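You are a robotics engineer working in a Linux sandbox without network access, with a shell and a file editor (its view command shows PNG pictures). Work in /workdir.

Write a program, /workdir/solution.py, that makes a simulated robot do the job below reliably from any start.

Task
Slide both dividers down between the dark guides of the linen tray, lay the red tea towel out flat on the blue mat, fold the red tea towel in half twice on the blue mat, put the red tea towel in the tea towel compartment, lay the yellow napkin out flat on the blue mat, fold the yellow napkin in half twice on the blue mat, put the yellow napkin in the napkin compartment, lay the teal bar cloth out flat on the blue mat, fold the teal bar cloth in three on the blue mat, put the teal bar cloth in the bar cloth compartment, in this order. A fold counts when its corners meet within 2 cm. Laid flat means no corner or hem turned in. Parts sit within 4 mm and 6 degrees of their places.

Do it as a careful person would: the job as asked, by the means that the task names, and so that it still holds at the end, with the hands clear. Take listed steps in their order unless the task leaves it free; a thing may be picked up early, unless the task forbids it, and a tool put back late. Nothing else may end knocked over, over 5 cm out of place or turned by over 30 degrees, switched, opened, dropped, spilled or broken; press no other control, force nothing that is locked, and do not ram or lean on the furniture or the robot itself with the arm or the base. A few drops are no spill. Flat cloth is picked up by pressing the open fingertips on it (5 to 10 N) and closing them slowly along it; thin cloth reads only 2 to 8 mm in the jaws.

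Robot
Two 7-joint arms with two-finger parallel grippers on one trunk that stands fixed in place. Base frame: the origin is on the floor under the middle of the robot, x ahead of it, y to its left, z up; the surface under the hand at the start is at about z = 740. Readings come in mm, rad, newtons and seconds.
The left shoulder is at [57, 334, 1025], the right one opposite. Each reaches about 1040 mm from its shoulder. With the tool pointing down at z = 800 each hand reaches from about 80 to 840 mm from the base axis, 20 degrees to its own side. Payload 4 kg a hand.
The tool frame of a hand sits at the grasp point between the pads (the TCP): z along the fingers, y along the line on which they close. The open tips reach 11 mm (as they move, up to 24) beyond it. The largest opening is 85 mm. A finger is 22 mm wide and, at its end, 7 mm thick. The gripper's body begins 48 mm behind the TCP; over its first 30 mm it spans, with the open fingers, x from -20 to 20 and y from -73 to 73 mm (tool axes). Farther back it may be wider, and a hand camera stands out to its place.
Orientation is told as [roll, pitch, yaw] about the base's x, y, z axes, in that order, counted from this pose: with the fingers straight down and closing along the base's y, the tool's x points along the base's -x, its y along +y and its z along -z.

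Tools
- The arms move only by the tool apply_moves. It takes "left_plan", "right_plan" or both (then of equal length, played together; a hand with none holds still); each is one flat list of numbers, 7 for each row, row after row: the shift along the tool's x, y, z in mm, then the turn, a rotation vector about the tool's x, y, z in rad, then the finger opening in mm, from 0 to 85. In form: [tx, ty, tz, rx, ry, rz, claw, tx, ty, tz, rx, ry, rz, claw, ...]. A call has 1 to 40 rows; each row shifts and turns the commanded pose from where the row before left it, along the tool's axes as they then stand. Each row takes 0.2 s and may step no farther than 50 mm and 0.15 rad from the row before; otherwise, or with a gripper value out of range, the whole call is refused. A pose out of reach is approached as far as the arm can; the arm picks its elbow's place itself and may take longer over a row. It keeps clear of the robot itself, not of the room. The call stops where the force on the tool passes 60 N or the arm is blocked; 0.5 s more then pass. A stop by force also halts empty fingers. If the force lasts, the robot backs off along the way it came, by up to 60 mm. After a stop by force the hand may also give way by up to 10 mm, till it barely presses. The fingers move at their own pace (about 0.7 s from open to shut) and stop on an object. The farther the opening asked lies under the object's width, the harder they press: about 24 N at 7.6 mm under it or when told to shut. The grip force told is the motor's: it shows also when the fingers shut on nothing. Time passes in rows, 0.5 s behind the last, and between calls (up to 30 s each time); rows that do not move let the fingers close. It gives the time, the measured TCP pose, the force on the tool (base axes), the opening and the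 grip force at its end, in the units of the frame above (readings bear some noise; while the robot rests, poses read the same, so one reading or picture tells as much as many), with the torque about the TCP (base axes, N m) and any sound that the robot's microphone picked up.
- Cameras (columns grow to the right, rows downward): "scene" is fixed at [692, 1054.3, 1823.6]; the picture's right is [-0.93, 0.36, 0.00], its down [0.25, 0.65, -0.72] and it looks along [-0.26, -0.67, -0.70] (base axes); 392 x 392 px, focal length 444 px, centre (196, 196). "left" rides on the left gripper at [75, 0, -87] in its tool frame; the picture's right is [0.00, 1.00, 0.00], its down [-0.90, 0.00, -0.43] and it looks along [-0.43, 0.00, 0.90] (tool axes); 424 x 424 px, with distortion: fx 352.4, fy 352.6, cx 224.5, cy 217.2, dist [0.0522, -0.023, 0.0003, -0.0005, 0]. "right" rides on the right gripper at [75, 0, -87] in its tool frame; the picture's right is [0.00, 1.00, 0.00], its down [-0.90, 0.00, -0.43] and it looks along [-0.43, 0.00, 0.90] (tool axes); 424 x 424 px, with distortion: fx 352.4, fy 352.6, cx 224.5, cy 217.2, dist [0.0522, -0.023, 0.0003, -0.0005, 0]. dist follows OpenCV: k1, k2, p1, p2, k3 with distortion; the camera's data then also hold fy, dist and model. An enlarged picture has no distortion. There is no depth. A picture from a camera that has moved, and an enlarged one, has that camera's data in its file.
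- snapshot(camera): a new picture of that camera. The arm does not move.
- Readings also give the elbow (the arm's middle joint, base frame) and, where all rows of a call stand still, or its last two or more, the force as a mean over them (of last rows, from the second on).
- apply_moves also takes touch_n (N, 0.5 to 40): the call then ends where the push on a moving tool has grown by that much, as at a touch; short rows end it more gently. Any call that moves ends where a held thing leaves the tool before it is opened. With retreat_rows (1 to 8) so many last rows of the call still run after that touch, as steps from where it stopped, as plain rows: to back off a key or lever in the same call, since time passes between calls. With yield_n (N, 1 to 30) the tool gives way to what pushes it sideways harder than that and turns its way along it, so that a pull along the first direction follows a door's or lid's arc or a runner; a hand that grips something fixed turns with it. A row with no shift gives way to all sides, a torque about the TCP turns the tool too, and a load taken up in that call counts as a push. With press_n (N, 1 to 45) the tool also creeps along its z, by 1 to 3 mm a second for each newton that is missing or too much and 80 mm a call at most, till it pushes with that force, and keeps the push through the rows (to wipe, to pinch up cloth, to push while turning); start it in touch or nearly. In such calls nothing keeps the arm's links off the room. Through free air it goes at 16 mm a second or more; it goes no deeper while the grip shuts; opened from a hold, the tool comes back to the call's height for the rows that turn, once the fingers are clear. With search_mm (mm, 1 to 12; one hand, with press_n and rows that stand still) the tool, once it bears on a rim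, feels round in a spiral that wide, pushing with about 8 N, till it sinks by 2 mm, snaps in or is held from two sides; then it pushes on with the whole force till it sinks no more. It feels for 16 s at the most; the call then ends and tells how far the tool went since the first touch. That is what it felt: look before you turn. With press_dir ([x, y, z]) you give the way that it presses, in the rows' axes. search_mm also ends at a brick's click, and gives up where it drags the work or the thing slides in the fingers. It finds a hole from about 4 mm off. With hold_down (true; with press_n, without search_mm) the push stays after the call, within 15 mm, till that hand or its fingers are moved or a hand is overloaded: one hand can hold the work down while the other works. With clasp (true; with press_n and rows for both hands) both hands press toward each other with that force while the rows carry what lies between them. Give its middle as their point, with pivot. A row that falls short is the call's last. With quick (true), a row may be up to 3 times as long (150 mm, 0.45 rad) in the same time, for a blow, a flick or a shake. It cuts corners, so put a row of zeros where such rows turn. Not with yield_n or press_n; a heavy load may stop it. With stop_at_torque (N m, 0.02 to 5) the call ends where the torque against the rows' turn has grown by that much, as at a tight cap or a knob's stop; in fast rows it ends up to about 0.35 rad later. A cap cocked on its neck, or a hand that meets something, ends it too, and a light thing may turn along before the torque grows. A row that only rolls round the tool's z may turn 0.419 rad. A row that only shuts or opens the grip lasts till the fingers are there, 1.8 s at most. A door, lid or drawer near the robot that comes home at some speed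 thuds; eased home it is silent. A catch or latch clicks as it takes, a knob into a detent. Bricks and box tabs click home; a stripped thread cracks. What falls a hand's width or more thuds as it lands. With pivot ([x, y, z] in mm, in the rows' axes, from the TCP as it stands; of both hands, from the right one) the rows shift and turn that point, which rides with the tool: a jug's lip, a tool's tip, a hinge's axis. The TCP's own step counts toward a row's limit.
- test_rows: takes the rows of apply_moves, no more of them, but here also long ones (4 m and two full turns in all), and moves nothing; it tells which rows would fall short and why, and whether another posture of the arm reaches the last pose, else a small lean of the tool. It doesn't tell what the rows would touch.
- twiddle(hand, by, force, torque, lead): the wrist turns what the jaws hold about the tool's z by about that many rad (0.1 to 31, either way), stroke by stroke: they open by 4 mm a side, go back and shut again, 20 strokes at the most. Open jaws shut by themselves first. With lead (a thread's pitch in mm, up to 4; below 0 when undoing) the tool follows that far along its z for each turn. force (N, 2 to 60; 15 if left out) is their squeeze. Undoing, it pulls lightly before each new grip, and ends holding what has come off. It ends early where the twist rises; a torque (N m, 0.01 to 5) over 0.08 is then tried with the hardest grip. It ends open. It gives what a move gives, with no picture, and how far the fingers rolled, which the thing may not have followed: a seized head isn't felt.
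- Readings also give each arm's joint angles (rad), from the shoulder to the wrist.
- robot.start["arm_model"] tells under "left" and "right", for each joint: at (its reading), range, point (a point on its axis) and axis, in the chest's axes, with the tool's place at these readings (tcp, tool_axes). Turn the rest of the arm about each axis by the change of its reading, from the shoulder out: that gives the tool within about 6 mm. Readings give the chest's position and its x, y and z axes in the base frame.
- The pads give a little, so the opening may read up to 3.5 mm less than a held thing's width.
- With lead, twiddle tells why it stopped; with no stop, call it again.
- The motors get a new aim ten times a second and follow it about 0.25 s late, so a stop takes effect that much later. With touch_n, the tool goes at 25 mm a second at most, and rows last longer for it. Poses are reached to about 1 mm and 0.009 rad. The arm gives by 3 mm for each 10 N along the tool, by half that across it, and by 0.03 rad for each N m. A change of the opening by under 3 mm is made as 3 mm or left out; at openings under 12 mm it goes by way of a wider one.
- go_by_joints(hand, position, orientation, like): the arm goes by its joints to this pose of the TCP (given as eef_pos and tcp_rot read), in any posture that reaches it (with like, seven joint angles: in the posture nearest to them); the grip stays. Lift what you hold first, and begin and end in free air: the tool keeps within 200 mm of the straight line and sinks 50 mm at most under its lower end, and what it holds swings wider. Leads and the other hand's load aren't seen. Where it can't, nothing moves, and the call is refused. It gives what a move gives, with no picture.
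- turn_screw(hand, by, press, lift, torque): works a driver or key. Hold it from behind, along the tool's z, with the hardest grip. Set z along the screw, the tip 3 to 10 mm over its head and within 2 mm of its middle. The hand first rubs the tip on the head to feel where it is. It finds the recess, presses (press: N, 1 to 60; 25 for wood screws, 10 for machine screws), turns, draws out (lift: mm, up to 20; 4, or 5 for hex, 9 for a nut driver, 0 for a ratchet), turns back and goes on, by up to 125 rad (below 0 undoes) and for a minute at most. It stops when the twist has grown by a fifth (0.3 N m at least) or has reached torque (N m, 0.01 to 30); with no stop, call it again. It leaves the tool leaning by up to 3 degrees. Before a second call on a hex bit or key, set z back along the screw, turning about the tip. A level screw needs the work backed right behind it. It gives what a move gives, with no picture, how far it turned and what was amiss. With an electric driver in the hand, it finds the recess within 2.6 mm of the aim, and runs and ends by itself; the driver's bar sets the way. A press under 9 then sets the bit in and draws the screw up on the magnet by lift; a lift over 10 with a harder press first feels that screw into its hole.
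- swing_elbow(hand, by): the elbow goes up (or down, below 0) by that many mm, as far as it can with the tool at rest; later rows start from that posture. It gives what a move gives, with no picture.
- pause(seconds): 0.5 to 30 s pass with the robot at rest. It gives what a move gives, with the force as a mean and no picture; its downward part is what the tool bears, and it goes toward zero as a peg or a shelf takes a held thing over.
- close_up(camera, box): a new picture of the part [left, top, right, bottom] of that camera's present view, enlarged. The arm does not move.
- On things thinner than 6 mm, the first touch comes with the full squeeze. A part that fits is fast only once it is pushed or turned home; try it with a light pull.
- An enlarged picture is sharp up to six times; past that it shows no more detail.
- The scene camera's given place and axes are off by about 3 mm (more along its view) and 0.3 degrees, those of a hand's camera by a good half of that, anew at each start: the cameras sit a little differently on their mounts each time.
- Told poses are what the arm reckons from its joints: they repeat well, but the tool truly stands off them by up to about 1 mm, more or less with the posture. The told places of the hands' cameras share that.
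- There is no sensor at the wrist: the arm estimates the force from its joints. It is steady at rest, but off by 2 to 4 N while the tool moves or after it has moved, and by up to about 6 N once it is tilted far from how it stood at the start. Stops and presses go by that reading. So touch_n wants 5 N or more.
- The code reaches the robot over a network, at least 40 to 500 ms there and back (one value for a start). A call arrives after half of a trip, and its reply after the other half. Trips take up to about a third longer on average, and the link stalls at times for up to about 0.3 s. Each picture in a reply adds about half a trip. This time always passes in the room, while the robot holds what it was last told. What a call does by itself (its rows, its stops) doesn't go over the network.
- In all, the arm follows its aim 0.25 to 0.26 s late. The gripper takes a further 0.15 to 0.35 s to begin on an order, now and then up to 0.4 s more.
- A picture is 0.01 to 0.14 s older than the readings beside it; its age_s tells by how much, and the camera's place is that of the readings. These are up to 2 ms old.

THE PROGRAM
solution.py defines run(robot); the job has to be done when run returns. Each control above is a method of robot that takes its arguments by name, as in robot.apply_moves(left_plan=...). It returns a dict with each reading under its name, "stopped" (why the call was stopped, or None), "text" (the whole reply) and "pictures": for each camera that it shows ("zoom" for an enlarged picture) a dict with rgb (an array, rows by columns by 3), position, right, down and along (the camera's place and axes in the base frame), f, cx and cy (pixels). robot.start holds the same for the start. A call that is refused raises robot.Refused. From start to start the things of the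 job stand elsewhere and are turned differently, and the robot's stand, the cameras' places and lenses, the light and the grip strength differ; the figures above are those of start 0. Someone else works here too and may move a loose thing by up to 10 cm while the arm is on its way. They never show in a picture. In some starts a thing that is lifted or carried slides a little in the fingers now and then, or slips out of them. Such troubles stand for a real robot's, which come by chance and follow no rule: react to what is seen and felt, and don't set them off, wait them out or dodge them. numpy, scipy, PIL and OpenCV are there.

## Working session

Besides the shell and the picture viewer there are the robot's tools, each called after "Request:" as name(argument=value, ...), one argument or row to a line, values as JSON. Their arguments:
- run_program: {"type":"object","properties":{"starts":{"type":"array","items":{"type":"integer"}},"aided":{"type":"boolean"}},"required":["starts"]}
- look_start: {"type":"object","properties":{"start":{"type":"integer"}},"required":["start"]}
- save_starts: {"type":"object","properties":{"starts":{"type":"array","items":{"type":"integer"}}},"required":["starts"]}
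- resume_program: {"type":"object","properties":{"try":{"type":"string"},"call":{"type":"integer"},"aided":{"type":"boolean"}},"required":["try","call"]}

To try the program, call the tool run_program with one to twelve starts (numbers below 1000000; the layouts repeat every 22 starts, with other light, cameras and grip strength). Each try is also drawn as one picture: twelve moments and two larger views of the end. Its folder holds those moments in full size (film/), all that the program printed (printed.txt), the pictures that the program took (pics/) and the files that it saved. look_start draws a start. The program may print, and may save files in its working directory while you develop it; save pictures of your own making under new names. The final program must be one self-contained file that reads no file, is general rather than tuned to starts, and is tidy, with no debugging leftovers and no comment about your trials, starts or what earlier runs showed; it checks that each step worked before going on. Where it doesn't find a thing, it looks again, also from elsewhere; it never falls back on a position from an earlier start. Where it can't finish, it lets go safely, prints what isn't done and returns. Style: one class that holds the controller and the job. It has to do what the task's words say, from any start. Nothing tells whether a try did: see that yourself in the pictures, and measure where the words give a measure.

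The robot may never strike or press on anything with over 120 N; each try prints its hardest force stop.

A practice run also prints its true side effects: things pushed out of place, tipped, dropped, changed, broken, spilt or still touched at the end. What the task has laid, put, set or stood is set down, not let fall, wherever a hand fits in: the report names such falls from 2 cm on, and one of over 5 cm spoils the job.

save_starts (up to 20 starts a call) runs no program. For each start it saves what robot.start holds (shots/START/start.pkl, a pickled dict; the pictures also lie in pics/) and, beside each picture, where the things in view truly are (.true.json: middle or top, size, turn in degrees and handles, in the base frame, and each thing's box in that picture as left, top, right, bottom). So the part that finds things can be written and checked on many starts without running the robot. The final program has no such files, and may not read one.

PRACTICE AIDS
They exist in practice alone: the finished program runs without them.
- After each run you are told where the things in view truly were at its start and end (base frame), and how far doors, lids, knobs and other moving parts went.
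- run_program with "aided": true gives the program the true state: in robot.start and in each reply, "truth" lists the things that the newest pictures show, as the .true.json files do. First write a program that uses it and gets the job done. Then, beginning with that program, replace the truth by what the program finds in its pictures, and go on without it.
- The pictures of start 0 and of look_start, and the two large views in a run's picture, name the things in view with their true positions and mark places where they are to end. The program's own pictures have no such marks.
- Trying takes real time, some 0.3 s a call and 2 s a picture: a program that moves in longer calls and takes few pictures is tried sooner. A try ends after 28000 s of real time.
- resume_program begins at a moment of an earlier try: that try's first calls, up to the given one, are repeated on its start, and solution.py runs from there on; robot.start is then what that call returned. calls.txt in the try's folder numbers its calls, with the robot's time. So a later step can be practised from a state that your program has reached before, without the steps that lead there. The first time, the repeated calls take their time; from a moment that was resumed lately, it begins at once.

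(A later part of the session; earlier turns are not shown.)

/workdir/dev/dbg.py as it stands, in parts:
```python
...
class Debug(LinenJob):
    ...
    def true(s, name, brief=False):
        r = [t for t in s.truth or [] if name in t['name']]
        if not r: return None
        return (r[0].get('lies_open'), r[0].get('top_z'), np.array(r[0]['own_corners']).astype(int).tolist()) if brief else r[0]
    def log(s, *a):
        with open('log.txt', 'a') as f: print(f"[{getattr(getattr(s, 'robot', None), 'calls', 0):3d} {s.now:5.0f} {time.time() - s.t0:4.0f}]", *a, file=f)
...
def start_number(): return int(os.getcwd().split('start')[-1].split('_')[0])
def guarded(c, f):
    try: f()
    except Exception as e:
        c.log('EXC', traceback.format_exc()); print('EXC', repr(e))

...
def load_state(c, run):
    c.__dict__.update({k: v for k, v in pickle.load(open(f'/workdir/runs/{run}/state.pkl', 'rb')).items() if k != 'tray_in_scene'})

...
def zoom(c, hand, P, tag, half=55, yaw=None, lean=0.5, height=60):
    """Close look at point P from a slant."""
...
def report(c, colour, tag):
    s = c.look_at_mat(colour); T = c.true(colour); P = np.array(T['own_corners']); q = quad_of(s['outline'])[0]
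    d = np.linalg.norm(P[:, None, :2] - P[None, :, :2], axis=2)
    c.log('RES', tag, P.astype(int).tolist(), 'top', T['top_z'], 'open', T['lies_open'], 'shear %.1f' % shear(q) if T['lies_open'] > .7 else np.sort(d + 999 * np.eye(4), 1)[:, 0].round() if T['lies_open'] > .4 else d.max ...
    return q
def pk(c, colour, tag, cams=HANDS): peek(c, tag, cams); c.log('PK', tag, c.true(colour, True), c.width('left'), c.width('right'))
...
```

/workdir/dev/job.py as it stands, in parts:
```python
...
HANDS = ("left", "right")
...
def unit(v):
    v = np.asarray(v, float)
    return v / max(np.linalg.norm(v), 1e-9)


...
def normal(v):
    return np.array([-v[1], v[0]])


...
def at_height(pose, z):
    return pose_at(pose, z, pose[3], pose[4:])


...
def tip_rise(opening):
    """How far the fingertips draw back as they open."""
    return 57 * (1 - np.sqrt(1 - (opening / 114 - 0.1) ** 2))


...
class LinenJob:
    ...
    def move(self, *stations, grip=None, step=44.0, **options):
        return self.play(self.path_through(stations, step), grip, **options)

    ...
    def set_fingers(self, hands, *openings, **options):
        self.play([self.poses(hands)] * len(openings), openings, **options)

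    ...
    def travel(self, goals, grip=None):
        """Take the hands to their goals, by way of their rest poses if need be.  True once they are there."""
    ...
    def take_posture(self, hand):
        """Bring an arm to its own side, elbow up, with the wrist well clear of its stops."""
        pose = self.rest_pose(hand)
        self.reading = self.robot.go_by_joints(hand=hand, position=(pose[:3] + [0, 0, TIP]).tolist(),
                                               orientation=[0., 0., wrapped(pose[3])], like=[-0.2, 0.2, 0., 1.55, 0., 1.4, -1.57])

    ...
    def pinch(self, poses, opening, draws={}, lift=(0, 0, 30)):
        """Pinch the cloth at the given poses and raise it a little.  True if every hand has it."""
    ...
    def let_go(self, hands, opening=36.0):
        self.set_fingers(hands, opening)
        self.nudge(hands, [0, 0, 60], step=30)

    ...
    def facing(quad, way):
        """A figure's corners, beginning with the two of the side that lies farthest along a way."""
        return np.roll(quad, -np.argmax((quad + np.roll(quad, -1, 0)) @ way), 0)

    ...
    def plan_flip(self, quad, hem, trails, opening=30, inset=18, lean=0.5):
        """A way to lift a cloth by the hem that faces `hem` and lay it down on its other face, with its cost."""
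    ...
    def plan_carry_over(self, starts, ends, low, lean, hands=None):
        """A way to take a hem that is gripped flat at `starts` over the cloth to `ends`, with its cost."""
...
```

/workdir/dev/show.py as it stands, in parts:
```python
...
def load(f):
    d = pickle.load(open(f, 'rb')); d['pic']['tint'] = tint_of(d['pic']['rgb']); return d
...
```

```bash
cd /workdir; cat dev/p4_cloth.py dev/p5_fold.py; cat dev/dbg.py; cat dev/rep.sh dev/show.py dev/build.sh
```

```text
    # ------------------------------------------------------------------ handling cloth

    def work_fingers(self, hands, widths, draws, force):
        """Press the fingertips on the cloth and take them through the widths.

        A hand with a way in `draws` moves so that its finger on that side stays in its place."""
        for _ in range(3):
            now, first = self.poses(hands), min(self.width(hand) for hand in hands)
            path = [{hand: shifted(now[hand], [*draws.get(hand, np.zeros(2)) * (first - width) / 2, tip_rise(first) - tip_rise(width)])
                     for hand in hands} for width in widths]
            if self.play(path, widths, press_n=force):
                return
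            reached = min(self.width(hand) for hand in hands)
            widths = [reached] * 3 + [width for width in widths[:-1] if (width - reached) * (widths[-1] - reached) > 0] + widths[-1:]

    def pinch(self, poses, opening, draws={}, lift=(0, 0, 30)):
        """Pinch the cloth at the given poses and raise it a little.  True if every hand has it."""
        def at(height):
            return {hand: at_height(pose, self.level + height + 11 * np.sin(np.linalg.norm(pose[4:])) - tip_rise(opening))
                    for hand, pose in poses.items()}

        if not self.travel(eased(at(65), 20)[0], opening) or not self.move(at(32)):
            return False
        self.move(at(7), step=5, touch_n=7)
        if any(self.pose(hand)[2] > pose[2] and self.force(hand)[2] > 4 for hand, pose in at(16).items()):
            return False
        self.work_fingers(poses, [opening] * 5 + [*np.arange(opening - 5, 12, -5), 0, 0, 0], draws, 10)
        self.nudge(poses, lift)
        return self.holds(poses)

    def unpinch(self, hands, opening, draws={}):
        """Undo a pinch: smooth its pleat out on the mat, and rise."""
        self.work_fingers(hands, [0] * 4 + [*np.arange(14, opening - 3, 7), opening, opening, opening], draws, 6)
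        self.nudge(hands, [0, 0, 60], step=30)

    def holds(self, hands):
        return all(self.width(hand) > 0.6 for hand in hands)

    def let_go(self, hands, opening=36.0):
        self.set_fingers(hands, opening)
        self.nudge(hands, [0, 0, 60], step=30)

    def give_up_hold(self, hands):
        """Trail whatever the hands still hold down on the mat, and let go."""
        empty = [hand for hand in hands if not self.holds([hand])]
        for hand in empty:
            self.let_go([hand])
        held = self.poses([hand for hand in hands if hand not in empty])
        if held:
            middle, height = np.split(np.mean([pose[:3] for pose in held.values()], 0) - [0, 0, self.level], [2])
            toward = unit(self.mat - middle) * min(height[0] - 15, np.linalg.norm(self.mat - middle) + 100) * (height[0] > 70)
            lowered = {hand: at_height(shifted(pose, toward), self.level + 15) for hand, pose in held.items()}
            self.move(eased(lowered)[0], step=30)
            self.let_go(held)

    def plan_drag(self, hand, spot, across, colour):
        """A way to pinch one spot, let the cloth hang from it and trail it out along the mat, with its cost."""
        length = np.hypot(*CLOTHS[colour]["size"]) - 30
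        end = self.mat + [10, -SIDE[hand] * min(length / 2, 205)]
        top = end + [0, SIDE[hand] * (length + 20)]
        drafts = []
        for yaw in yaws_across(hand, spot, across):
            stations = [(pose_at(spot, self.level, yaw), 20), (pose_at(spot, self.level + 60, yaw), 20),
                        (pose_at((3 * spot + top) / 4, self.level + 0.7 * length, yaw), 1),
                        (pose_at(top, self.level + length + 10, SIDE[hand] * np.pi), 1),
                        (pose_at((top + end) / 2, self.level + length / 2 + 10, SIDE[hand] * np.pi), 1),
                        (pose_at(end, self.level + 10, SIDE[hand] * np.pi), 1.5)]
            drafts.append(([({hand: pose}, rocking) for pose, rocking in stations], 0))
        return best_way(drafts)

    def drag_out(self, way, opening):
        hands = list(way[0])
        self.travel({OTHER[hands[0]]: self.rest_pose(OTHER[hands[0]])})
        if self.pinch(way[0], opening) and self.move(*way[2:4]) and self.move(*way[4:], step=38):
            self.let_go(hands)
            return True
        self.give_up_hold(hands)
        return False

    def landings(self, width, depth, strict):
        """The ways to trail a cloth of this width and depth down on the mat: (way, end, price)."""
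        found = []
        for side in range(4):
            trail = heading(self.mat_turn + side * np.pi / 2)
            length, breadth = MAT_SIZE[side % 2], MAT_SIZE[1 - side % 2]
            room = np.maximum(np.roll([length - depth, breadth - width], side) / 2 - 30, 0)
            middle = self.mat + np.clip([420, 0] - self.mat, -room, room)
            overhang = max(depth - length + 20, 0) + max(width - breadth + 20, 0)
            price = overhang / (10 if strict else 80) + 0.15 * (side % 2)
            found.append((trail, middle + trail * (min(depth, length - 20) / 2 - 22), price))
        return found

    def plan_lay(self, holds, inward, span, landings, profile, face=1):
        """A way to lift a cloth by two holds, keep them `span` apart and trail it down, with its cost.

        A hold is a spot and the direction in which the fingers close.  The cloth lies toward `inward`.
        The profile gives the way down as (distance to go, height, lean)."""
        drafts = []
        for (left, right), (trail, end, price) in itertools.product((holds, holds[::-1]), landings):
            line, centre = left[0] - right[0], (left[0] + right[0]) / 2
            outward = -face * np.sign(cross(line, inward)) * normal(line)
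            turn = wrapped(bearing(trail) - bearing(outward))
            top, height = end - profile[0][0] * trail, profile[0][1]
            keys = [(centre, 0, 0, np.linalg.norm(line), 0, 20), (centre, 60, 0, span - 3, 0, 4),
                    ((2 * centre + top) / 3, max(height * 0.6, 80), 0.25, span - 3, 0, 1),
                    ((centre + 2 * top) / 3, height * 0.9, 0.65, span - 3, 0, 1), (top, height, 1, span - 3, 0, 1)]
            keys += [(end - back * trail, z, 1, span, lean, 1 if back else 8) for back, z, lean in profile]
            for yaws in itertools.product(yaws_across("left", *left), yaws_across("right", *right)):
                stations = [({hand: pose_at(middle + SIDE[hand] * apart / 2 * heading(bearing(line) + turn * share),
                                            self.level + z, yaw + turn * share, lean * trail)
                              for hand, yaw in zip(HANDS, yaws)}, rocking) for middle, z, share, apart, lean, rocking in keys]
                drafts.append((stations, price + 0.1 * abs(turn)))
        return best_way(drafts)

    @staticmethod
    def draws_of(poses):
        """For each of two hands, the way along its fingers' line toward the other, as far as it points there."""
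        ways = {}
        for hand, pose in poses.items():
            closing = normal(heading(pose[3]))
            ways[hand] = closing * (closing @ unit(poses[OTHER[hand]][:2] - pose[:2]))
        return ways

    def line_of_hands(self):
        return self.pose("left")[:2] - self.pose("right")[:2]

    def tension(self):
        return (self.force("right") - self.force("left"))[:2] @ unit(self.line_of_hands()) / 2

    def stretch(self, longest):
        """Part the hands till the cloth between them is just taut; gives by how much they have parted."""
        line = self.line_of_hands()
        for _ in range(3):
            room = longest - np.linalg.norm(self.line_of_hands())
            parted = {hand: shifted(self.pose(hand), SIDE[hand] * room / 2 * unit(line)) for hand in HANDS}
            if room < 5 or self.move(parted, step=5, touch_n=5) or self.tension() > 1.8 or not self.holds(HANDS):
                break
        return self.line_of_hands() - line - (1.5 * np.clip(self.tension(), 0, 14) + 2) * unit(line)

    def lay_by_two(self, way, opening, longest=None):
        """Follow a way from plan_lay; with `longest`, the span is found by pulling."""
        if self.pinch(way[0], opening, self.draws_of(way[0])) and self.move(*way[2:6]):
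            if longest:
                more = self.stretch(longest)
                way = way[:5] + [eased({hand: shifted(pose_at(pose, pose[2], pose[3]), SIDE[hand] * more / 2)
                                        for hand, pose in poses.items()}, 2)[0] for poses in way[5:]]
            if self.move(*way[5:], step=34):
                self.unpinch(HANDS, opening + 6, self.draws_of(way[-1]))
                return True
        self.give_up_hold(HANDS)
        return False

    # ------------------------------------------------------------------ spreading

    INSET = 15

    @staticmethod
    def trueness(corner):
        """Log odds that a corner of the outline is one of the cloth's own, lying open."""
        height = 8 if corner["height"] is None else np.clip(corner["height"], 2, 14)
        return (2.2 - 6.9 * max(corner["angle"] - 1.66, 0) - 1.75 * max(1.48 - corner["angle"], 0) + 0.2 * min(corner["gap"], 5)
                - 0.24 * height + 0.6 * np.log(min(min(corner["runs"]), 150) / 50))

    @staticmethod
    def hem_spot(outline, corner, way, distance):
        """The spot for a pinch across the outline at a distance from a corner, and the way inward there."""
        before, at, after = outline[(corner["index"] + way * (int(distance) + np.array([-6, 0, 6]))) % len(outline)]
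        inward = way * normal(unit(after - before))
        return at + 14 * inward, inward

    def corner_spot(self, outline, corner, way):
        return self.hem_spot(outline, corner, way, max(min(self.INSET, corner["runs"][way < 0] - 8), 15 / np.tan(min(corner["angle"], 1.6) / 2)))

    def flat_quad(self, shape, colour, leeway=0.0):
        """The corners of a cloth that lies flat on the mat, else None."""
        quad, misfit = quad_of(shape["outline"])
        sides = np.sort(np.linalg.norm(quad - np.roll(quad, 1, 0), axis=1))
        blunt = max(np.linalg.norm(shape["outline"] - corner, axis=1).min() for corner in quad)
        short = np.repeat(CLOTHS[colour]["size"][::-1], 2) - sides
        flat = shape["whole"] and max(misfit, blunt) < 8 + leeway and np.abs(short).max() < 16 + leeway and self.on_mat(quad, 3).all()
        return quad if flat else None

    def drag_by_corner(self, shape, colour, hands):
        """Trail the cloth out by the best of its corners that a hand can get at."""
        holds = [(min(max(self.trueness(corner), -3), 1) + self.random.normal(0, 0.7), *self.corner_spot(shape["outline"], corner, way), 32)
                 for corner, way in itertools.product(shape["corners"], (1, -1))]
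        holds += [(self.random.normal(-3, 1), shape["middle"], heading(angle), 50) for angle in (0, np.pi / 2)]
        best = -np.inf, None, None
        for (promise, spot, across, opening), hand in itertools.product(sorted(holds, key=lambda hold: -hold[0]), hands):
            if promise > best[0] and self.is_free(spot):
                way, cost = self.plan_drag(hand, spot, across, colour)
                best = max(best, (promise - 3 * cost, way, opening), key=lambda option: option[0])
        if best[1] is None:
            raise Stuck(f"the {CLOTHS[colour]['name']} is out of reach")
        return self.drag_out(*best[1:])

    def is_free(self, spot):
        """Whether fingers can come down on a spot: on the table, and clear of the tray and the divider rest."""
        return spot[0] > self.mat[0] - MAT_SIZE[0] / 2 - 5 and all(
            cv2.pointPolygonTest(box.astype(np.float32), tuple(map(float, spot)), True) < -28 for box in self.obstacles + [footprint(self.tray, TRAY)])

    def fetch(self, colour):
        """Bring a cloth from wherever it lies onto the mat."""
        for middle in self.sightings(lambda pic, places: patch_of(pic, colour, places, self.level + 10)[0]):
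            hand = "left" if middle[1] > -100 else "right"
            for _ in range(2):
                self.travel(self.view_poses([hand], middle, 10), 85)
                shape = self.shape_in([self.picture(hand)], colour, middle)
                if shape is None or shape["whole"]:
                    break
                middle = shape["middle"]
            if shape is not None:
                return self.drag_by_corner(shape, colour, HANDS if abs(middle[1]) < 100 else [hand])
        raise Stuck(f"the {CLOTHS[colour]['name']} is not to be seen")

    def holds_for(self, shape, colour):
        """Pairs of spots to lay the cloth down by: (promise, spots, inward, span, width, depth, longest)."""
        corners, outline = shape["corners"], shape["outline"]
        long, short = CLOTHS[colour]["size"]
        for corner, way in itertools.product(corners, (1, -1)):
            odds, run = self.trueness(corner), corner["runs"][way < 0]
            ends = [(way * (c["index"] - corner["index"]) % len(outline), c) for c in corners if c is not corner]
            length, end = min(ends, key=lambda entry: entry[0], default=(0, corner))
            side = min((long, short), key=lambda side: abs(side - length))
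            chord = end["tip"] - corner["tip"]
            whole = -22 < length - side < 14 and np.linalg.norm(chord) > length - 25 and run > length - 80
            if whole and min(odds, self.trueness(end)) > -1:
                spots = [self.hem_spot(outline, corner, way, at)[0] for at in (self.INSET, length - self.INSET)]
                span = min(length, side) - 2 * self.INSET
                yield 4 + odds + self.trueness(end), spots, way * normal(chord), span, side, long + short - side, None
            elif run > 85 + self.INSET - 15 and corner["angle"] > 1.1:
                far = min(run - 22, (long if run > short + 10 else short) - 20)
                spots = [self.hem_spot(outline, corner, way, at)[0] for at in (self.INSET, far)]
                depth = max(np.hypot(long + short - side, side - far) for side in (long, short) if side > far)
                yield odds + 2.5 * np.log(far / 70), spots, way * normal(spots[1] - spots[0]), far - self.INSET - 1, far + 100, depth, None
        for first, second in itertools.combinations(corners, 2):
            line = second["tip"] - first["tip"]
            inward = normal(line) * np.sign(normal(line) @ (shape["middle"] - first["tip"]) + 1e-6)
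            spots = [max((self.corner_spot(outline, c, way) for way in (1, -1)), key=lambda spot: abs(spot[1] @ inward))[0] for c in (first, second)]
            apart = np.linalg.norm(spots[0] - spots[1])
            odds = sorted(max(self.trueness(c), -3) for c in (first, second))
            if 100 < apart < long + 10:
                yield 0.5 * odds[1] + 0.7 * odds[0] - 1, spots, inward, apart - 4, 330, 0.85 * np.hypot(long, short), np.hypot(long, short)

    def open_further(self, shape, colour, whim):
        """Lay the cloth down anew by the places that promise most; `whim` lets chance have a say."""
< truncated lines 247-286 >
...bda landing: landing[0] @ trail)
        return self.plan_lay([(spot, normal(along)) for spot in spots], -trail, width - 27, [landing], profile(depth - opening / 2 + 4))

    def plan_turnover(self, quad, forth, count, inset, opening, reach, low, tilt):
        """A way to pinch the cloth's rear hem and take it `reach` ahead along `forth`, over the rest, with its cost."""
        quad = self.facing(quad, -forth)
        along = unit(quad[1] - quad[0])
        forth = normal(along)
        insets = np.array([inset * along, -inset * along])
        starts = quad[:2] + insets + (opening / 2 - 2) * forth
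        ends = quad[[3, 2]] + insets + reach * forth
        if count == 1:
            starts, ends = starts.mean(0, keepdims=True), ends.mean(0, keepdims=True)
        starts_in = starts + opening / 2 * forth
        high = 0.38 * np.linalg.norm(ends - starts_in, axis=1).mean() + low / 2
        keys = [(0, 50, 0, 4), (0.3, high, 0, 1), (0.66, high, 0.6, 1), (0.9, low + 0.4 * high, 1, 1), (1, low, 1, 4)]
        drafts = []
        for hands in itertools.permutations(HANDS, count):
            for yaws in itertools.product(*[yaws_across(hand, start, forth) for hand, start in zip(hands, starts)]):
                stations = [({hand: pose_at(start, self.level, yaw) for hand, start, yaw in zip(hands, starts, yaws)}, 20)]
                stations += [({hand: pose_at(start + share * (end - start), self.level + z, yaw, lean * tilt * forth)
                               for hand, start, end, yaw in zip(hands, starts_in, ends, yaws)}, rocking) for share, z, lean, rocking in keys]
                drafts.append((stations, 0))
        return (*best_way(drafts), forth)


    def plan_flip(self, quad, hem, trails, opening=30, inset=18, lean=0.5):
        """A way to lift a cloth by the hem that faces `hem` and lay it down on its other face, with its cost."""
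        quad = self.facing(quad, hem)
        along = unit(quad[1] - quad[0])
        inward = normal(along)
        width, depth = np.linalg.norm(quad[1] - quad[0]), inward @ (quad[2] + quad[3] - quad[0] - quad[1]) / 2
        spots = quad[:2] + [inset * along, -inset * along] + (opening / 2 - 1) * inward
        profile = [(depth + 5, depth + 5, 0), (depth / 2, depth / 2 + 5, 0), (10, 14, lean)]
        landings = [landing for landing in self.landings(width, depth, True) if max(landing[0] @ trail for trail in trails) > 0.7]
        return self.plan_lay([(spot, inward) for spot in spots], inward, width - 2 * inset - 1, landings, profile, -1)

    def plan_carry_over(self, starts, ends, low, lean, hands=None):
        """A way to take a hem that is gripped flat at `starts` over the cloth to `ends`, with its cost."""
        forth = unit((ends - starts).mean(0))
        half = np.linalg.norm(ends - starts, axis=1).mean() / 2
        keys = [(0, 4, 0, 20), (0.08, 0.3 * half + 10, 0, 4), (0.3, 0.76 * half + low / 2, 0, 1), (0.66, 0.76 * half + low / 2, 0.6, 1),
                (0.9, 0.3 * half + low, 1, 1), (1, low, 1, 4)]
        drafts = []
        for hands in itertools.permutations(HANDS, len(starts)):
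            for yaws in itertools.product(*[yaws_across(hand, start, forth) for hand, start in zip(hands, starts)]):
                drafts.append(([({hand: pose_at(start + share * (end - start), self.level + z, yaw, part * lean * forth)
                                  for hand, start, end, yaw in zip(hands, starts, ends, yaws)}, rocking) for share, z, part, rocking in keys], 0))
        return best_way(drafts)
"""Logging wrapper around the job class (development only)."""
import os, time, pickle, traceback, functools
import numpy as np
import job
from job import *
np.set_printoptions(precision=2, suppress=True, linewidth=200)
def short(v):
        if 'outline' in v: return f"<shape area {v['area']} whole {v['whole']} mid {np.round(v['middle'])}>"
        if 'rgb' in v: return '<pic>'
        return '{' + ', '.join(f'{k}: {short(x)}' for k, x in v.items()) + '}'
    if isinstance(v, (list, tuple)): return '[' + ', '.join(short(x) for x in v[:8]) + ']'
    if isinstance(v, (float, np.floating)): return f'{v:.2f}'
    return str(v)
class Spy:
    def __init__(s, robot, owner): s._r = robot; s._o = owner; s.start = robot.start; s.Refused = robot.Refused; s.calls = 0
    def __getattr__(s, name):
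        f = getattr(s._r, name)
        def call(**kw):
            s.calls += 1
            try: r = f(**kw)
            except s.Refused as e:
                s._o.log('REFUSED', name, e); raise
            if r.get('pictures') and r.get('truth'): s._o.truth = r['truth']
            if name not in ('snapshot', 'close_up'):
                notes = [l[:170] for l in r['text'].split('\n') if not l.startswith(('left_', 'right_', 'time_s', 'chest', 'every row')) and 'joints allow' not in l]
                n = max([len(kw.get(h + '_plan', [])) // 7 for h in HANDS])
                hs = [h for h in HANDS if h + '_plan' in kw or kw.get('hand') == h]
                st = [f"{h[0]}{np.round(r[h + '_eef_pos']).astype(int)} w{r[h + '_gripper_width']} F{np.round(r[h + '_force'], 1)}" for h in hs if h + '_eef_pos' in r]
                if 'time_s' in r: s._o.now = r['time_s']
                s._o.log('    .', name[:5], n, {k: v for k, v in kw.items() if k in ('touch_n', 'press_n', 'quick', 'yield_n', 'search_mm')} or '', *st, *notes)
            return r
        return call
TRACE = "find_mat fetch drag_out lay_by_two stretch pinch look_at_mat spread fold fold_over give_up_hold put_away fit_divider tray_at dividers_in take_divider stand_divider turn_on_edge slide_in is_seated tray_has_moved".split()
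class Debug(LinenJob):
    def __init__(s, robot):
        s.t0 = time.time(); s.now = 0; s.truth = robot.start.get('truth'); s.nshot = 0; s.depth = 0; s.stack = []
        super().__init__(Spy(robot, s))
        for name in dir(LinenJob):
            if name in TRACE: setattr(s, name, s.traced(name, getattr(s, name)))
    def traced(s, name, f):
        def g(*a, **k):
            s.log('>', name, *[short(x[0] if isinstance(x, list) and x and isinstance(x[0], dict) else x) for x in a]); s.stack.append(name)
            try: r = f(*a, **k)
            finally: s.stack.pop()
            if name == 'look_at_mat' and r:
                s.log('  T', s.true(a[0], True))
                with open(f'look{s.nshot:03d}.pkl', 'wb') as fh: pickle.dump(dict(colour=a[0], shape={k: v for k, v in r.items() if k != 'pic'}, truth=s.true(a[0]), level=s.level, mat=s.mat, shots=(s.nshot - 1, s.nshot)), fh)
            if name == 'look_at_mat' and r:
                q, m = quad_of(r['outline']); s.log('  Q', np.round(q).astype(int).tolist(), 'sides', np.round(np.linalg.norm(q - np.roll(q, 1, 0), axis=1)), 'misfit %.1f' % m, 'blunt', np.array([np.linalg.norm(r['outline'] - c, axis=1).min() for c in q]).round(1), [c['height'] for c in r['corners']])
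            elif r is not None: s.log('<', name, short(r))
            return r
        return g
    def true(s, name, brief=False):
        r = [t for t in s.truth or [] if name in t['name']]
        if not r: return None
        return (r[0].get('lies_open'), r[0].get('top_z'), np.array(r[0]['own_corners']).astype(int).tolist()) if brief else r[0]
    def log(s, *a):
        with open('log.txt', 'a') as f: print(f"[{getattr(getattr(s, 'robot', None), 'calls', 0):3d} {s.now:5.0f} {time.time() - s.t0:4.0f}]", *a, file=f)
    def develop(s, pic, camera):
        out = super().develop(pic, camera); s.nshot += 1
        with open(f"shot{s.nshot:03d}_{s.stack[-1] if s.stack else ''}.pkl", 'wb') as f:
            pickle.dump(dict(pic={k: v for k, v in out.items() if k != 'tint'}, truth=s.truth, level=s.level, mat=s.mat, pose={h: s.pose(h) for h in HANDS}), f)
        return out
def start_number(): return int(os.getcwd().split('start')[-1].split('_')[0])
def guarded(c, f):
    try: f()
    except Exception as e:
        c.log('EXC', traceback.format_exc()); print('EXC', repr(e))

def save_state(c):
    with open('state.pkl', 'wb') as f: pickle.dump({k: getattr(c, k) for k in ('mat', 'mat_turn', 'level', 'mount', 'tray', 'obstacles')}, f)
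def load_state(c, run):
    c.__dict__.update({k: v for k, v in pickle.load(open(f'/workdir/runs/{run}/state.pkl', 'rb')).items() if k != 'tray_in_scene'})

def peek(c, tag, cams):
    import cv2
    ims = []
    for cam in cams:
        r = c.robot.snapshot(camera=cam); ims.append(cv2.resize(r['pictures'][cam]['rgb'], (424, 424)))
    c.npeek = getattr(c, 'npeek', 0) + 1
    im = np.clip(np.vstack(ims) * 1.3, 0, 255).astype(np.uint8); cv2.putText(im, tag, (5, 20), 0, .7, (255, 255, 255), 2)
    cv2.imwrite(f'peek{c.npeek:02d}.png', im[..., ::-1])

def zoom(c, hand, P, tag, half=55, yaw=None, lean=0.5, height=60):
    """Close look at point P from a slant."""
    import cv2
    yaw = SIDE[hand] * OUTWARD if yaw is None else yaw
    cam = -heading(yaw)
    pose = pose_at(np.asarray(P[:2]) + cam * 75, c.level + height, yaw, lean * cam)
    c.travel(eased({hand: pose})[0], 85)
    r = c.robot.snapshot(camera=hand); pic = r['pictures'][hand]
    u = project(pic, np.array([P[0], P[1], c.level + 5.]))
    s = half * pic['f'] / np.linalg.norm(pic['position'] - [P[0], P[1], c.level])
    M = np.array([[2 * s / 424, 0, u[0] - s], [0, 2 * s / 424, u[1] - s]])
    im = cv2.warpAffine(pic['rgb'], M, (424, 424), flags=cv2.WARP_INVERSE_MAP | cv2.INTER_CUBIC)
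    c.npeek = getattr(c, 'npeek', 0) + 1
    im = np.clip(im * 1.3, 0, 255).astype(np.uint8); cv2.putText(im, tag, (5, 25), 0, .9, (255, 255, 255), 2)
    cv2.imwrite(f'peek{c.npeek:02d}.png', im[..., ::-1])
def corners(c, colour, cam='scene'):
    c.robot.snapshot(camera=cam); return np.array(c.true(colour)['own_corners'])
def shear(q):
    a = q[1] - q[0] + q[2] - q[3]; b = q[3] - q[0] + q[2] - q[1]; return np.degrees(np.arcsin(unit(a[:2]) @ unit(b[:2])))
def report(c, colour, tag):
    s = c.look_at_mat(colour); T = c.true(colour); P = np.array(T['own_corners']); q = quad_of(s['outline'])[0]
    d = np.linalg.norm(P[:, None, :2] - P[None, :, :2], axis=2)
    c.log('RES', tag, P.astype(int).tolist(), 'top', T['top_z'], 'open', T['lies_open'], 'shear %.1f' % shear(q) if T['lies_open'] > .7 else np.sort(d + 999 * np.eye(4), 1)[:, 0].round() if T['lies_open'] > .4 else d.max().round())
    return q
def pk(c, colour, tag, cams=HANDS): peek(c, tag, cams); c.log('PK', tag, c.true(colour, True), c.width('left'), c.width('right'))
def halve(c, q, ways, opening, profile, colour=None, offset=0):
    way, cost = min((c.plan_halving(q, t, opening, offset, profile) for t in ways), key=lambda o: o[1])
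    c.log('cost', round(cost, 2))
    c.pinch(way[0], opening); c.log('RES w', c.width('left'), c.width('right'))
    c.move(*way[2:7])
    if colour: pk(c, colour, 'touch')
    c.move(*way[7:], step=30)
    if colour: pk(c, colour, 'end')
    c.let_go(HANDS, 24)
def turnover(c, q, forth, count, inset, opening, reach, low, tilt, colour=None, release=30):
    way, cost, forth = c.plan_turnover(q, forth, count, inset, opening, reach, low, tilt); c.log('cost', round(cost, 2)); hands = list(way[0])
    c.pinch(way[0], opening, {h: forth for h in hands}); c.log('RES w', c.width('left'), c.width('right'))
    if colour: pk(c, colour, 'lift', hands)
    c.move(*way[2:], step=30)
    if colour: pk(c, colour, 'end', hands)
    c.set_fingers(hands, release)
    if colour: pk(c, colour, 'open', hands)
    c.nudge(hands, [0, 0, 60], step=30)
X, Y = np.array([1., 0]), np.array([0, 1.])
def staple(c, q, edge, opening, off, shift=0, lean=0.0, hand='right'):
    """Pinch across the edge that faces `edge`; the outer finger's face is `off` inside the hem."""
    q = c.facing(q, edge); along = unit(q[1] - q[0]); inward = normal(along)
    spot = (q[0] + q[1]) / 2 + (opening / 2 + off) * inward + shift
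    c.travel({OTHER[hand]: c.rest_pose(OTHER[hand])})
    pose = pose_at(spot, c.level, yaws_across(hand, spot, inward)[0], -lean * inward)
    ok = c.pinch({hand: pose}, opening, lift=(0, 0, 4)); c.log('RES w', c.width(hand))
    return pose, inward
#!/bin/bash
# rep.sh RUN PEEKCOLS SCALE : peeks above, looks below
cd /workdir; r=${1:-$(ls runs | tail -1)}
grep -E "RES|PK|EXC|cost|stopp|REFUS" runs/$r/log.txt | cut -c1-230
python3 - $r ${2:-4} ${3:-0.6} <<'P'
import sys; sys.path.insert(0,'/workdir/dev')
from show import *
r,cols,sc=sys.argv[1],int(sys.argv[2]),float(sys.argv[3]); n=int(424*sc)
ims=[]
P=[cv2.imread(f)[...,::-1] for f in sorted(glob.glob(f'/workdir/runs/{r}/peek*.png'))]
for k in range(max([len(p)//424 for p in P],default=0)): ims+=[cv2.resize(p[424*k:424*k+424],(n,n),interpolation=cv2.INTER_AREA) for p in P if len(p)>424*k]
for f in sorted(glob.glob(f'/workdir/runs/{r}/look*.pkl'))[1:]:
    red='red' in pickle.load(open(f,'rb'))['colour']
    ims.append(cv2.resize(look(f,half=230 if red else 150,step=(460 if red else 300)/n,label=False),(n,n)))
tile(ims,cols)
P
import sys, glob, pickle, os
sys.path.insert(0, '/workdir/dev')
import numpy as np, cv2
import job
from job import *
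def load(f):
    d = pickle.load(open(f, 'rb')); d['pic']['tint'] = tint_of(d['pic']['rgb']); return d
def top(pic, middle, half=220, z=744., step=1.0):
    P = grid(middle, half, step)
    u = project(pic, np.dstack([P, np.full(P.shape[:2], z)])).astype(np.float32) - .5
    im = cv2.remap(pic['rgb'], u, None, cv2.INTER_LINEAR)
    im = np.clip(im * 1.35, 0, 255).astype(np.uint8)
    return im, lambda p: (int(round((p[1] - P[0, 0, 1]) / step)), int(round((p[0] - P[0, 0, 0]) / step)))
def shot(d, n): return load(glob.glob(f'{d}/shot{n:03d}_*.pkl')[0])
def look(f, half=220, step=1.25, label=True):
    L = pickle.load(open(f, 'rb')); d = os.path.dirname(f); sh = L['shape']
    im, px = top(shot(d, L['shots'][0])['pic'], sh['middle'], half, step=step)
    for p in sh['outline'][::5]: cv2.circle(im, px(p), 0, (255, 255, 255))
    for c in sh['corners']:
        cv2.circle(im, px(c['tip']), 2, (0, 255, 0), -1); x, y = px(c['tip'] - 26 * c['inward'])
        h = c.get('height')
        if label: cv2.putText(im, f"{np.degrees(c['angle']):.0f} h{'-' if h is None else int(h)}", (x - 20, y + 3), 0, .36, (0, 255, 0))
    if L['truth']:
        for j, p in enumerate(L['truth']['own_corners']):
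            cv2.circle(im, px(p), 5, (255, 0, 255), 1); cv2.putText(im, str(j), (px(p)[0] + 5, px(p)[1]), 0, .36, (255, 120, 255))
    cv2.putText(im, f"{os.path.basename(d)} {os.path.basename(f)[4:7]} {L['truth'] and L['truth']['lies_open']}", (3, 12), 0, .4, (255, 255, 0))
    return im
def tile(ims, cols, out='/workdir/dev/v.png'):
    ims = list(ims); ims += [ims[0] * 0] * (-len(ims) % cols)
    cv2.imwrite(out, np.vstack([np.hstack(ims[k:k + cols]) for k in range(0, len(ims), cols)])[..., ::-1])
if __name__ == '__main__':
    tile([look(f, step=float(sys.argv[2])) for f in sys.argv[3:]], int(sys.argv[1]))
#!/bin/bash
cd /workdir/dev && cat p[0-9]_*.py > job.py && python3 -c "import job"
```

```bash
cd /workdir; sed -n 243,275p dev/p4_cloth.py; sed -n 1,18p dev/p5_fold.py; cat runs/022_start0/solution.py; cat runs/031_start1/solution.py | head -40
```

```text
                yield 0.5 * odds[1] + 0.7 * odds[0] - 1, spots, inward, apart - 4, 330, 0.85 * np.hypot(long, short), np.hypot(long, short)

    def open_further(self, shape, colour, whim):
        """Lay the cloth down anew by the places that promise most; `whim` lets chance have a say."""
        holds = [(hold[0] + self.random.normal(0, whim), *hold[1:]) for hold in self.holds_for(shape, colour)]
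        best = -1.5, None, None
        for promise, spots, inward, span, width, depth, longest in sorted(holds, key=lambda hold: -hold[0]):
            if promise > best[0] and all(self.is_free(spot) for spot in spots):
                profile = [(depth + 15, depth + 5, 0), (depth / 2 + 8, depth / 2 + 5, 0), (0, 6, 0)]
                way, cost = self.plan_lay([(spot, inward) for spot in spots], inward, span, self.landings(width, depth, width in CLOTHS[colour]["size"]), profile)
                best = max(best, (promise - cost, way, longest), key=lambda option: option[0])
        if best[1] is None:
            return self.drag_by_corner(shape, colour, HANDS)
        return self.lay_by_two(best[1], 32 if best[2] else 30, best[2])

    def spread(self, colour, tries=16):
        """Lay a cloth out flat on the mat; gives its corners."""
        self.fetch(colour)
        for count in range(tries):
            shape = self.look_at_mat(colour)
            if shape is None:
                self.fetch(colour)
                continue
            quad = self.flat_quad(shape, colour, np.clip(count - 3, 0, 6))
            if quad is not None:
                return quad
            self.open_further(shape, colour, 0.3 + 0.1 * count)
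        raise Stuck(f"the {CLOTHS[colour]['name']} does not lie flat")

    # ------------------------------------------------------------------ folding

    @staticmethod
    def facing(quad, way):
        """A figure's corners, beginning with the two of the side that lies farthest along a way."""
        return np.roll(quad, -np.argmax((quad + np.roll(quad, -1, 0)) @ way), 0)

    def plan_halving(self, quad, trail, opening, offset, profile):
        """A way to lift a cloth by the line halfway along `trail` and lay it down doubled, with its cost."""
        quad = self.facing(quad, trail)
        middles = (quad[[0, 1]] + quad[[3, 2]]) / 2
        along = unit(middles[1] - middles[0])
        spots = middles + [13 * along, -13 * along] + offset * normal(along)
        depth, width = np.linalg.norm(quad[0] + quad[1] - quad[2] - quad[3]) / 4, np.linalg.norm(middles[1] - middles[0])
        landing = max(self.landings(width, depth + 40, True), key=lambda landing: landing[0] @ trail)
        return self.plan_lay([(spot, normal(along)) for spot in spots], -trail, width - 27, [landing], profile(depth - opening / 2 + 4))

    def plan_turnover(self, quad, forth, count, inset, opening, reach, low, tilt):
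import sys; sys.path.insert(0, '/workdir/dev')
from dbg import *
def run(robot):
    n = start_number(); c = Debug(robot)
    colour = ('red', 'yellow')[n % 2]; v = (n // 2) % 6
    c.INSET = (15, 35)[v % 2]
    def rect(t):
        return cv2.boxPoints((tuple(t['centre'][:2]), tuple(t['size'][:2]), t['yaw']))
    def res(tag):
        T = c.true(colour); P = np.array(T['own_corners'])
        d = np.linalg.norm(P[:, None] - P[None], axis=2)
        c.log('RES', tag, P.astype(int).tolist(), 'top', T['top_z'], 'pairs', np.sort(d + 999 * np.eye(4), 1)[:, 0].round() if tag == '1' else d.max().round())
    def look(tag):
        s = c.look_at_mat(colour); res(tag); return quad_of(s['outline'])[0]
    def pk(tag, cams=('right',)): peek(c, tag, cams); c.log('PK', tag, c.true(colour, True), c.width('left'), c.width('right'))
    plain = lambda hang: [(hang + 45, hang + 35, 0), (hang / 2 + 25, hang / 2 + 15, 0.2), (0, 10, 0.4)]
    deep = lambda hang: [(hang + 70, hang + 35, 0), (hang + 70, hang + 10, 0), (hang + 25, hang - 30, .3), (hang - 35, hang - 30, .5), (0, 14, .7)]
    def halve(q, ways, opening, offset, profile):
        way, cost = min((c.plan_halving(q, t, opening, offset, profile) for t in ways), key=lambda o: o[1])
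        c.log('cost', cost, short(way[0]), short(way[-1]))
        c.pinch(way[0], opening); c.log('RES w', c.width('left'), c.width('right'))
        c.move(*way[2:6]); c.move(*way[5:], step=30); c.let_go(HANDS, 24)
    def halve1(q, t, opening, offset):
        h = 'right'; q = c.facing(q, t)
        t = unit(q[0] + q[1] - q[2] - q[3]); D = np.linalg.norm(q[0] + q[1] - q[2] - q[3]) / 4; hang = D - opening / 2 + 4
        spot = q.mean(0) - offset * t; yaw = yaws_across(h, spot, t)[0]
        c.travel({'left': c.rest_pose('left')})
        c.pinch({h: pose_at(spot, c.level, yaw)}, opening); c.log('RES w', c.width(h))
        end = c.mat + t * 70
        P = lambda back, z, tilt=0: {h: pose_at(end - t * back, c.level + z, yaw, tilt * t)}
        c.move({h: pose_at(spot, c.level + 60, yaw)}, P(hang + 70, hang + 35))
        c.move(*[P(*k) for k in deep(hang)[1:]], step=30)
        c.let_go([h], 24)
    def carry(q, spine, opening, goal, over):
        h = 'right'; q = c.facing(q, spine)
        inward = normal(unit(q[1] - q[0])); D = np.linalg.norm(q[3] + q[2] - q[0] - q[1]) / 2
        spot = (q[0] + q[1]) / 2 + (opening / 2 - 3) * inward; hang = D - opening + 12; floor = 748
        drafts = []
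        for yaw, t, more in itertools.product(yaws_across(h, spot, inward), (np.array([1., 0]),), (0, 2 * np.pi, -2 * np.pi)):
            yaw2 = yaw + wrapped(bearing(-t) - bearing(inward)) + more
            wall = goal - t * 87; end = wall + t * (hang + 24)
            st = [(pose_at(spot, c.level, yaw), 20), (pose_at(spot, c.level + 30, yaw), 20), (pose_at(spot + inward * hang * 0.6, c.level + hang + 90, yaw), 1)]
            if over: keys = [(-35, hang + 85), (-35, hang + 10), (45, 75), (hang + 24, 35), (hang + 24, 8)]
            else: keys = [(35, hang + 85), (30, hang + 15), (70, hang - 25), (hang + 24, 35), (hang + 24, 8)]
            st += [(pose_at(wall + t * a, floor + z, yaw2), 1 if z > 50 else 4) for a, z in keys]
            drafts.append(([({h: p}, r) for p, r in st], 0.05 * abs(yaw2 - yaw)))
        way, cost = best_way(drafts); c.log('cost', cost, short(way[0]), short(way[-1]))
        c.travel({'left': c.rest_pose('left')})
        c.pinch(way[0], opening); c.log('RES w', c.width(h))
        c.move(*way[2:4]); pk('hang'); c.move(*way[4:], step=25); pk('end')
        c.let_go([h], 30)
        c.travel(c.view_poses([h], goal, 30, 200), 85); pk('view'); res('put')
    def go():
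        T = {t['name']: t for t in robot.start['truth']}
        c.obstacles = [rect(T[k]) for k in ('divider rest', 'bamboo linen tray') if k in T] + [rect(t) for t in robot.start['truth'] if t['name'] == 'bamboo divider']
        for h in HANDS: c.take_posture(h)
        c.find_mat(); save_state(c)
        q = c.spread(colour); res('flat')
        X, Y = np.array([1., 0]), np.array([0, 1.])
        halve(q, (Y, -Y), 56, 0, plain); q = look('1')
        if v // 2 == 2: halve1(q, -X, 72, 0)
        else: halve(q, (-X,), 70, 2, (plain, deep)[v // 2])
        q = look('2')
        goal = c.mat + [85 + (151, -30)[n % 2], -420]
        carry(q, -X, 48, goal, v % 2 == (v // 2) % 2)
    guarded(c, go)
import sys; sys.path.insert(0, '/workdir/dev')
from dbg import *
def run(robot):
    n = start_number(); c = Debug(robot)
    drops = {6: [(0, 0.0)], 10: [(8, 0.15)], 4: [(-8, -0.1), (8, 0.1)], 1: [(-150, 0.3)]}.get(n, [])
    take = c.take_divider
    def dropping(hand, box, pose):
        c.log('RES true', [(t['centre'], t['yaw'], t['tilt']) for t in c.truth if t['name'] == 'bamboo divider'])
        ok = take(hand, box, pose)
        if ok and drops and c.lie_of(box)[0]:
            dx, lean = drops.pop(0); c.nudge([hand], [dx, 0, -25 if abs(dx) < 20 else 0, 0, lean, 0]); c.set_fingers([hand], 30); c.log('RES dropped'); return False
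        return ok
    c.take_divider = dropping
    def go():
        for h in HANDS: c.take_posture(h)
        c.find_mat(); c.find_tray(); save_state(c)
        for slot in SLOTS: c.fit_divider(slot)
    guarded(c, go)
```

```bash
cd /workdir; python3 -c "
import json
d=json.load(open('shots/0/pics/000_scene.true.json'))
print(json.dumps(d)[:5000])
"; ls runs/036_start9; cat runs/036_start9/printed.txt | head; nproc; free -g
```

```text
{"time_s": 0.0, "things": [{"name": "bamboo divider", "centre": [712.0, -68.0, 766.0], "size": [277.0, 6.0, 40.0], "yaw": -89.0, "tilt": 0, "foot_top_z": [746.0, 786.0], "box": [64, 175, 81, 231]}, {"name": "bamboo divider", "centre": [762.0, -68.0, 766.0], "size": [277.0, 6.0, 40.0], "yaw": -89.0, "tilt": 0, "foot_top_z": [746.0, 786.0], "box": [49, 179, 67, 243]}, {"name": "red tea towel", "centre": [656.0, 425.0, 757.0], "corners": [[556.0, 426.0, 741.0], [667.0, 301.0, 742.0], [773.0, 451.0, 748.0], [672.0, 531.0, 753.0]], "top_z": 793.0, "own_corners": [[727.0, 494.0, 741.0], [773.0, 451.0, 748.0], [735.0, 358.0, 741.0], [574.0, 442.0, 745.0]], "lies_open": 0.23, "box": [84, 289, 162, 370]}, {"name": "blue mat", "top": [440.0, 10.0, 742.0], "size": [480.0, 360.0], "yaw": -90.0}, {"name": "tea towel compartment", "top": [676.0, -410.0, 748.0], "size": [280.0, 175.0], "yaw": -90.0}, {"name": "yellow napkin", "centre": [392.0, 437.0, 756.0], "corners": [[302.0, 474.0, 741.0], [441.0, 320.0, 741.0], [503.0, 421.0, 744.0], [436.0, 550.0, 741.0]], "top_z": 793.0, "own_corners": [[359.0, 529.0, 741.0], [352.0, 403.0, 742.0], [441.0, 320.0, 741.0], [436.0, 550.0, 741.0]], "lies_open": 0.37, "box": [178, 275, 254, 343]}, {"name": "napkin compartment", "top": [495.0, -410.0, 748.0], "size": [280.0, 175.0], "yaw": -90.0}, {"name": "teal bar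 cloth", "centre": [699.0, 153.0, 764.0], "corners": [[648.0, 138.0, 764.0], [721.0, 74.0, 783.0], [770.0, 190.0, 745.0], [671.0, 265.0, 743.0]], "top_z": 796.0, "own_corners": [[766.0, 145.0, 744.0], [678.0, 99.0, 745.0], [760.0, 135.0, 763.0], [671.0, 265.0, 743.0]], "lies_open": 0.26, "box": [68, 231, 112, 284]}, {"name": "bar cloth compartment", "top": [344.0, -410.0, 748.0], "size": [280.0, 115.0], "yaw": -90.0}, {"name": "bamboo linen tray", "centre": [525.0, -410.0, 764.0], "size": [296.0, 493.0, 48.0], "yaw": -90.0, "tilt": 0, "foot_top_z": [740.0, 788.0], "box": [37, 100, 156, 178]}, {"name": "divider rest", "centre": [737.0, -68.0, 750.0], "size": [180.0, 100.0, 20.0], "yaw": -89.0, "tilt": 0, "foot_top_z": [740.0, 760.0], "box": [47, 188, 87, 235]}]}
calls.txt
film
film.png
log.txt
look002.pkl
look004.pkl
look006.pkl
peek01.png
peek02.png
peek03.png
peek04.png
peek05.png
pics
printed.txt
shot001_look_at_mat.pkl
shot002_look_at_mat.pkl
shot003_look_at_mat.pkl
shot004_look_at_mat.pkl
shot005_look_at_mat.pkl
shot006_look_at_mat.pkl
solution.py
2
               total        used        free      shared  buff/cache   available
Mem:               3           0           3           0           0           3
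Swap:              0           0           0
```

```bash
cd /workdir; python3 - <<'E'
import re
s=open('dev/dbg.py').read()
s=s.replace("""F{np.round(r[h + '_force'], 1)}" for h""","""F{np.round(r[h + '_force'], 1)} j{np.round(r[h + '_joint angles'], 1)}" for h""")
open('dev/dbg.py','w').write(s)
E
cat > solution.py <<'E'
import sys; sys.path.insert(0, '/workdir/dev')
from dbg import *
def run(robot):
    n = start_number(); c = Debug(robot)
    colour = ('red', 'yellow')[n % 2]
    def go():
        load_state(c, f'022_start{n}')
        c.log('J', robot.start['left_joint angles'], robot.start['right_joint angles'])
        for h in HANDS: c.take_posture(h)
        q = report(c, colour, 'flat')
        way, cost = c.plan_flip(q, X, (X, -X), 30, 15); c.log('cost', cost)
        assert c.pinch(way[0], 30); c.move(*way[2:6]); c.move(*way[5:], step=32)
        c.let_go(HANDS, 30)
        q = report(c, colour, 'flip')
        q = c.facing(q, (-X if way[-1]['left'][0] < c.mat[0] else X)); along = unit(q[1] - q[0]); forth = normal(along); ins = np.array([15 * along, -15 * along])
        depth = 275 if n % 2 else 273
        starts = q[[3, 2]] + ins - (depth - 26) * forth; ends = q[[3, 2]] + ins - 30 * forth
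        way, cost = c.plan_carry_over(starts, ends, 18, 0.3); c.log('cost', cost)
        c.travel({h: at_height(p, c.level + 60) for h, p in way[0].items()}, 44)
        c.move({h: at_height(p, c.level + 3 - tip_rise(0)) for h, p in way[0].items()}, step=20)
        c.set_fingers(HANDS, 0)
        pk(c, colour, 'shut', HANDS)
        c.move(*way[1:], step=30)
        pk(c, colour, 'end', HANDS)
        c.let_go(HANDS, 30)
        q = report(c, colour, '1')
        P = np.array(c.true(colour)['own_corners'])
        zoom(c, 'left', P[P[:, 1].argmax()], '1', 70)
    guarded(c, go)
E
for n in 0 1 2 3 4 5 6 7 8 9 10 11; do echo -n "$n: "; grep -E "RES flat" runs/022_start$n/log.txt | cut -c1-150; done
```

```text
0: [ 74   162  372] RES flat [[319, 205, 743], [588, 217, 743], [622, -192, 748], [349, -205, 743]] top 753.0 pairs 499.0
1: [ 72   195  424] RES flat [[350, -134, 755], [342, 138, 743], [605, 149, 743], [619, -119, 743]] top 755.0 pairs 381.0
2: 3: [180   473  995] RES flat [[567, -146, 752], [565, 115, 743], [292, 105, 750], [328, -153, 753]] top 755.0 pairs 372.0
4: [112   324  764] RES flat [[571, -311, 744], [298, -307, 744], [300, 94, 748], [560, 98, 744]] top 757.0 pairs 487.0
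5: [217   524 1044] RES flat [[293, 110, 743], [305, -151, 743], [563, -151, 759], [554, 112, 743]] top 759.0 pairs 376.0
6: [ 62   146  318] RES flat [[561, 406, 744], [289, 412, 749], [282, 0, 743], [552, 4, 757]] top 757.0 pairs 493.0
7: [ 83   198  436] RES flat [[607, 143, 748], [345, 134, 744], [346, -136, 743], [605, -122, 743]] top 756.0 pairs 382.0
8: [ 47   110  203] RES flat [[318, 161, 744], [576, 169, 747], [592, -243, 743], [318, -236, 743]] top 754.0 pairs 488.0
9: [182   433  861] RES flat [[293, 145, 743], [558, 141, 743], [560, -132, 743], [310, -123, 763]] top 763.0 pairs 385.0
10: [150   386  798] RES flat [[341, 66, 749], [605, 58, 743], [592, -354, 744], [328, -328, 748]] top 759.0 pairs 489.0
11: [173   428  844] RES flat [[567, 119, 743], [307, 115, 746], [320, -154, 756], [576, -124, 761]] top 761.0 pairs 368.0
```

Request:
resume_program(
  try="022_start8",
  call=47,
  aided=true,
)

```text
start 8: the program ran to its end; ended at 165 s after 32 calls; force stops 0; side effects: none; picture: runs/037_start8/film.png
truly, at the start (base frame, mm): bamboo divider middle [677.0, -122.0, 766.0], turned -85.0 degrees; bamboo divider middle [727.0, -117.0, 766.0], turned -85.0 degrees; red tea towel middle [688.0, 349.0, 758.0], its own corners [[763.0, 408.0, 741.0], [805.0, 365.0, 745.0], [734.0, 302.0, 754.0], [554.0, 365.0, 741.0]], 25% lying open; blue mat top [440.0, -40.0, 742.0], turned -90.0 degrees; tea towel compartment top [676.0, -460.0, 748.0], turned -90.0 degrees; yellow napkin middle [404.0, 351.0, 757.0], its own corners [[381.0, 439.0, 741.0], [351.0, 309.0, 742.0], [431.0, 243.0, 742.0], [447.0, 455.0, 742.0]], 33% lying open; napkin compartment top [495.0, -460.0, 748.0], turned -90.0 degrees; teal bar cloth middle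 [732.0, 127.0, 763.0], its own corners [[790.0, 148.0, 743.0], [723.0, 70.0, 743.0], [797.0, 123.0, 754.0], [692.0, 239.0, 746.0]], 26% lying open; bar cloth compartment top [344.0, -460.0, 748.0], turned -90.0 degrees; bamboo linen tray middle [525.0, -460.0, 764.0], turned -90.0 degrees
truly, at the end (base frame, mm): bamboo divider middle [677.0, -122.0, 766.0], turned -85.0 degrees; bamboo divider middle [727.0, -117.0, 766.0], turned -85.0 degrees; red tea towel middle [504.0, -25.0, 745.0], its own corners [[554.0, 182.0, 750.0], [574.0, 173.0, 756.0], [537.0, -226.0, 762.0], [562.0, -226.0, 751.0]], 46% lying open; blue mat top [440.0, -40.0, 742.0], turned -90.0 degrees; tea towel compartment top [676.0, -460.0, 748.0], turned -90.0 degrees; yellow napkin middle [404.0, 351.0, 757.0], its own corners [[381.0, 439.0, 741.0], [351.0, 309.0, 742.0], [430.0, 243.0, 741.0], [446.0, 455.0, 742.0]], 33% lying open; napkin compartment top [495.0, -460.0, 748.0], turned -90.0 degrees; teal bar cloth middle [732.0, 127.0, 763.0], its own corners [[790.0, 148.0, 743.0], [723.0, 70.0, 743.0], [797.0, 123.0, 754.0], [692.0, 239.0, 746.0]], 26% lying open; bar cloth compartment top [344.0, -460.0, 748.0], turned -90.0 degrees; divider rest middle [702.0, -120.0, 750.0], turned -85.0 degrees
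```

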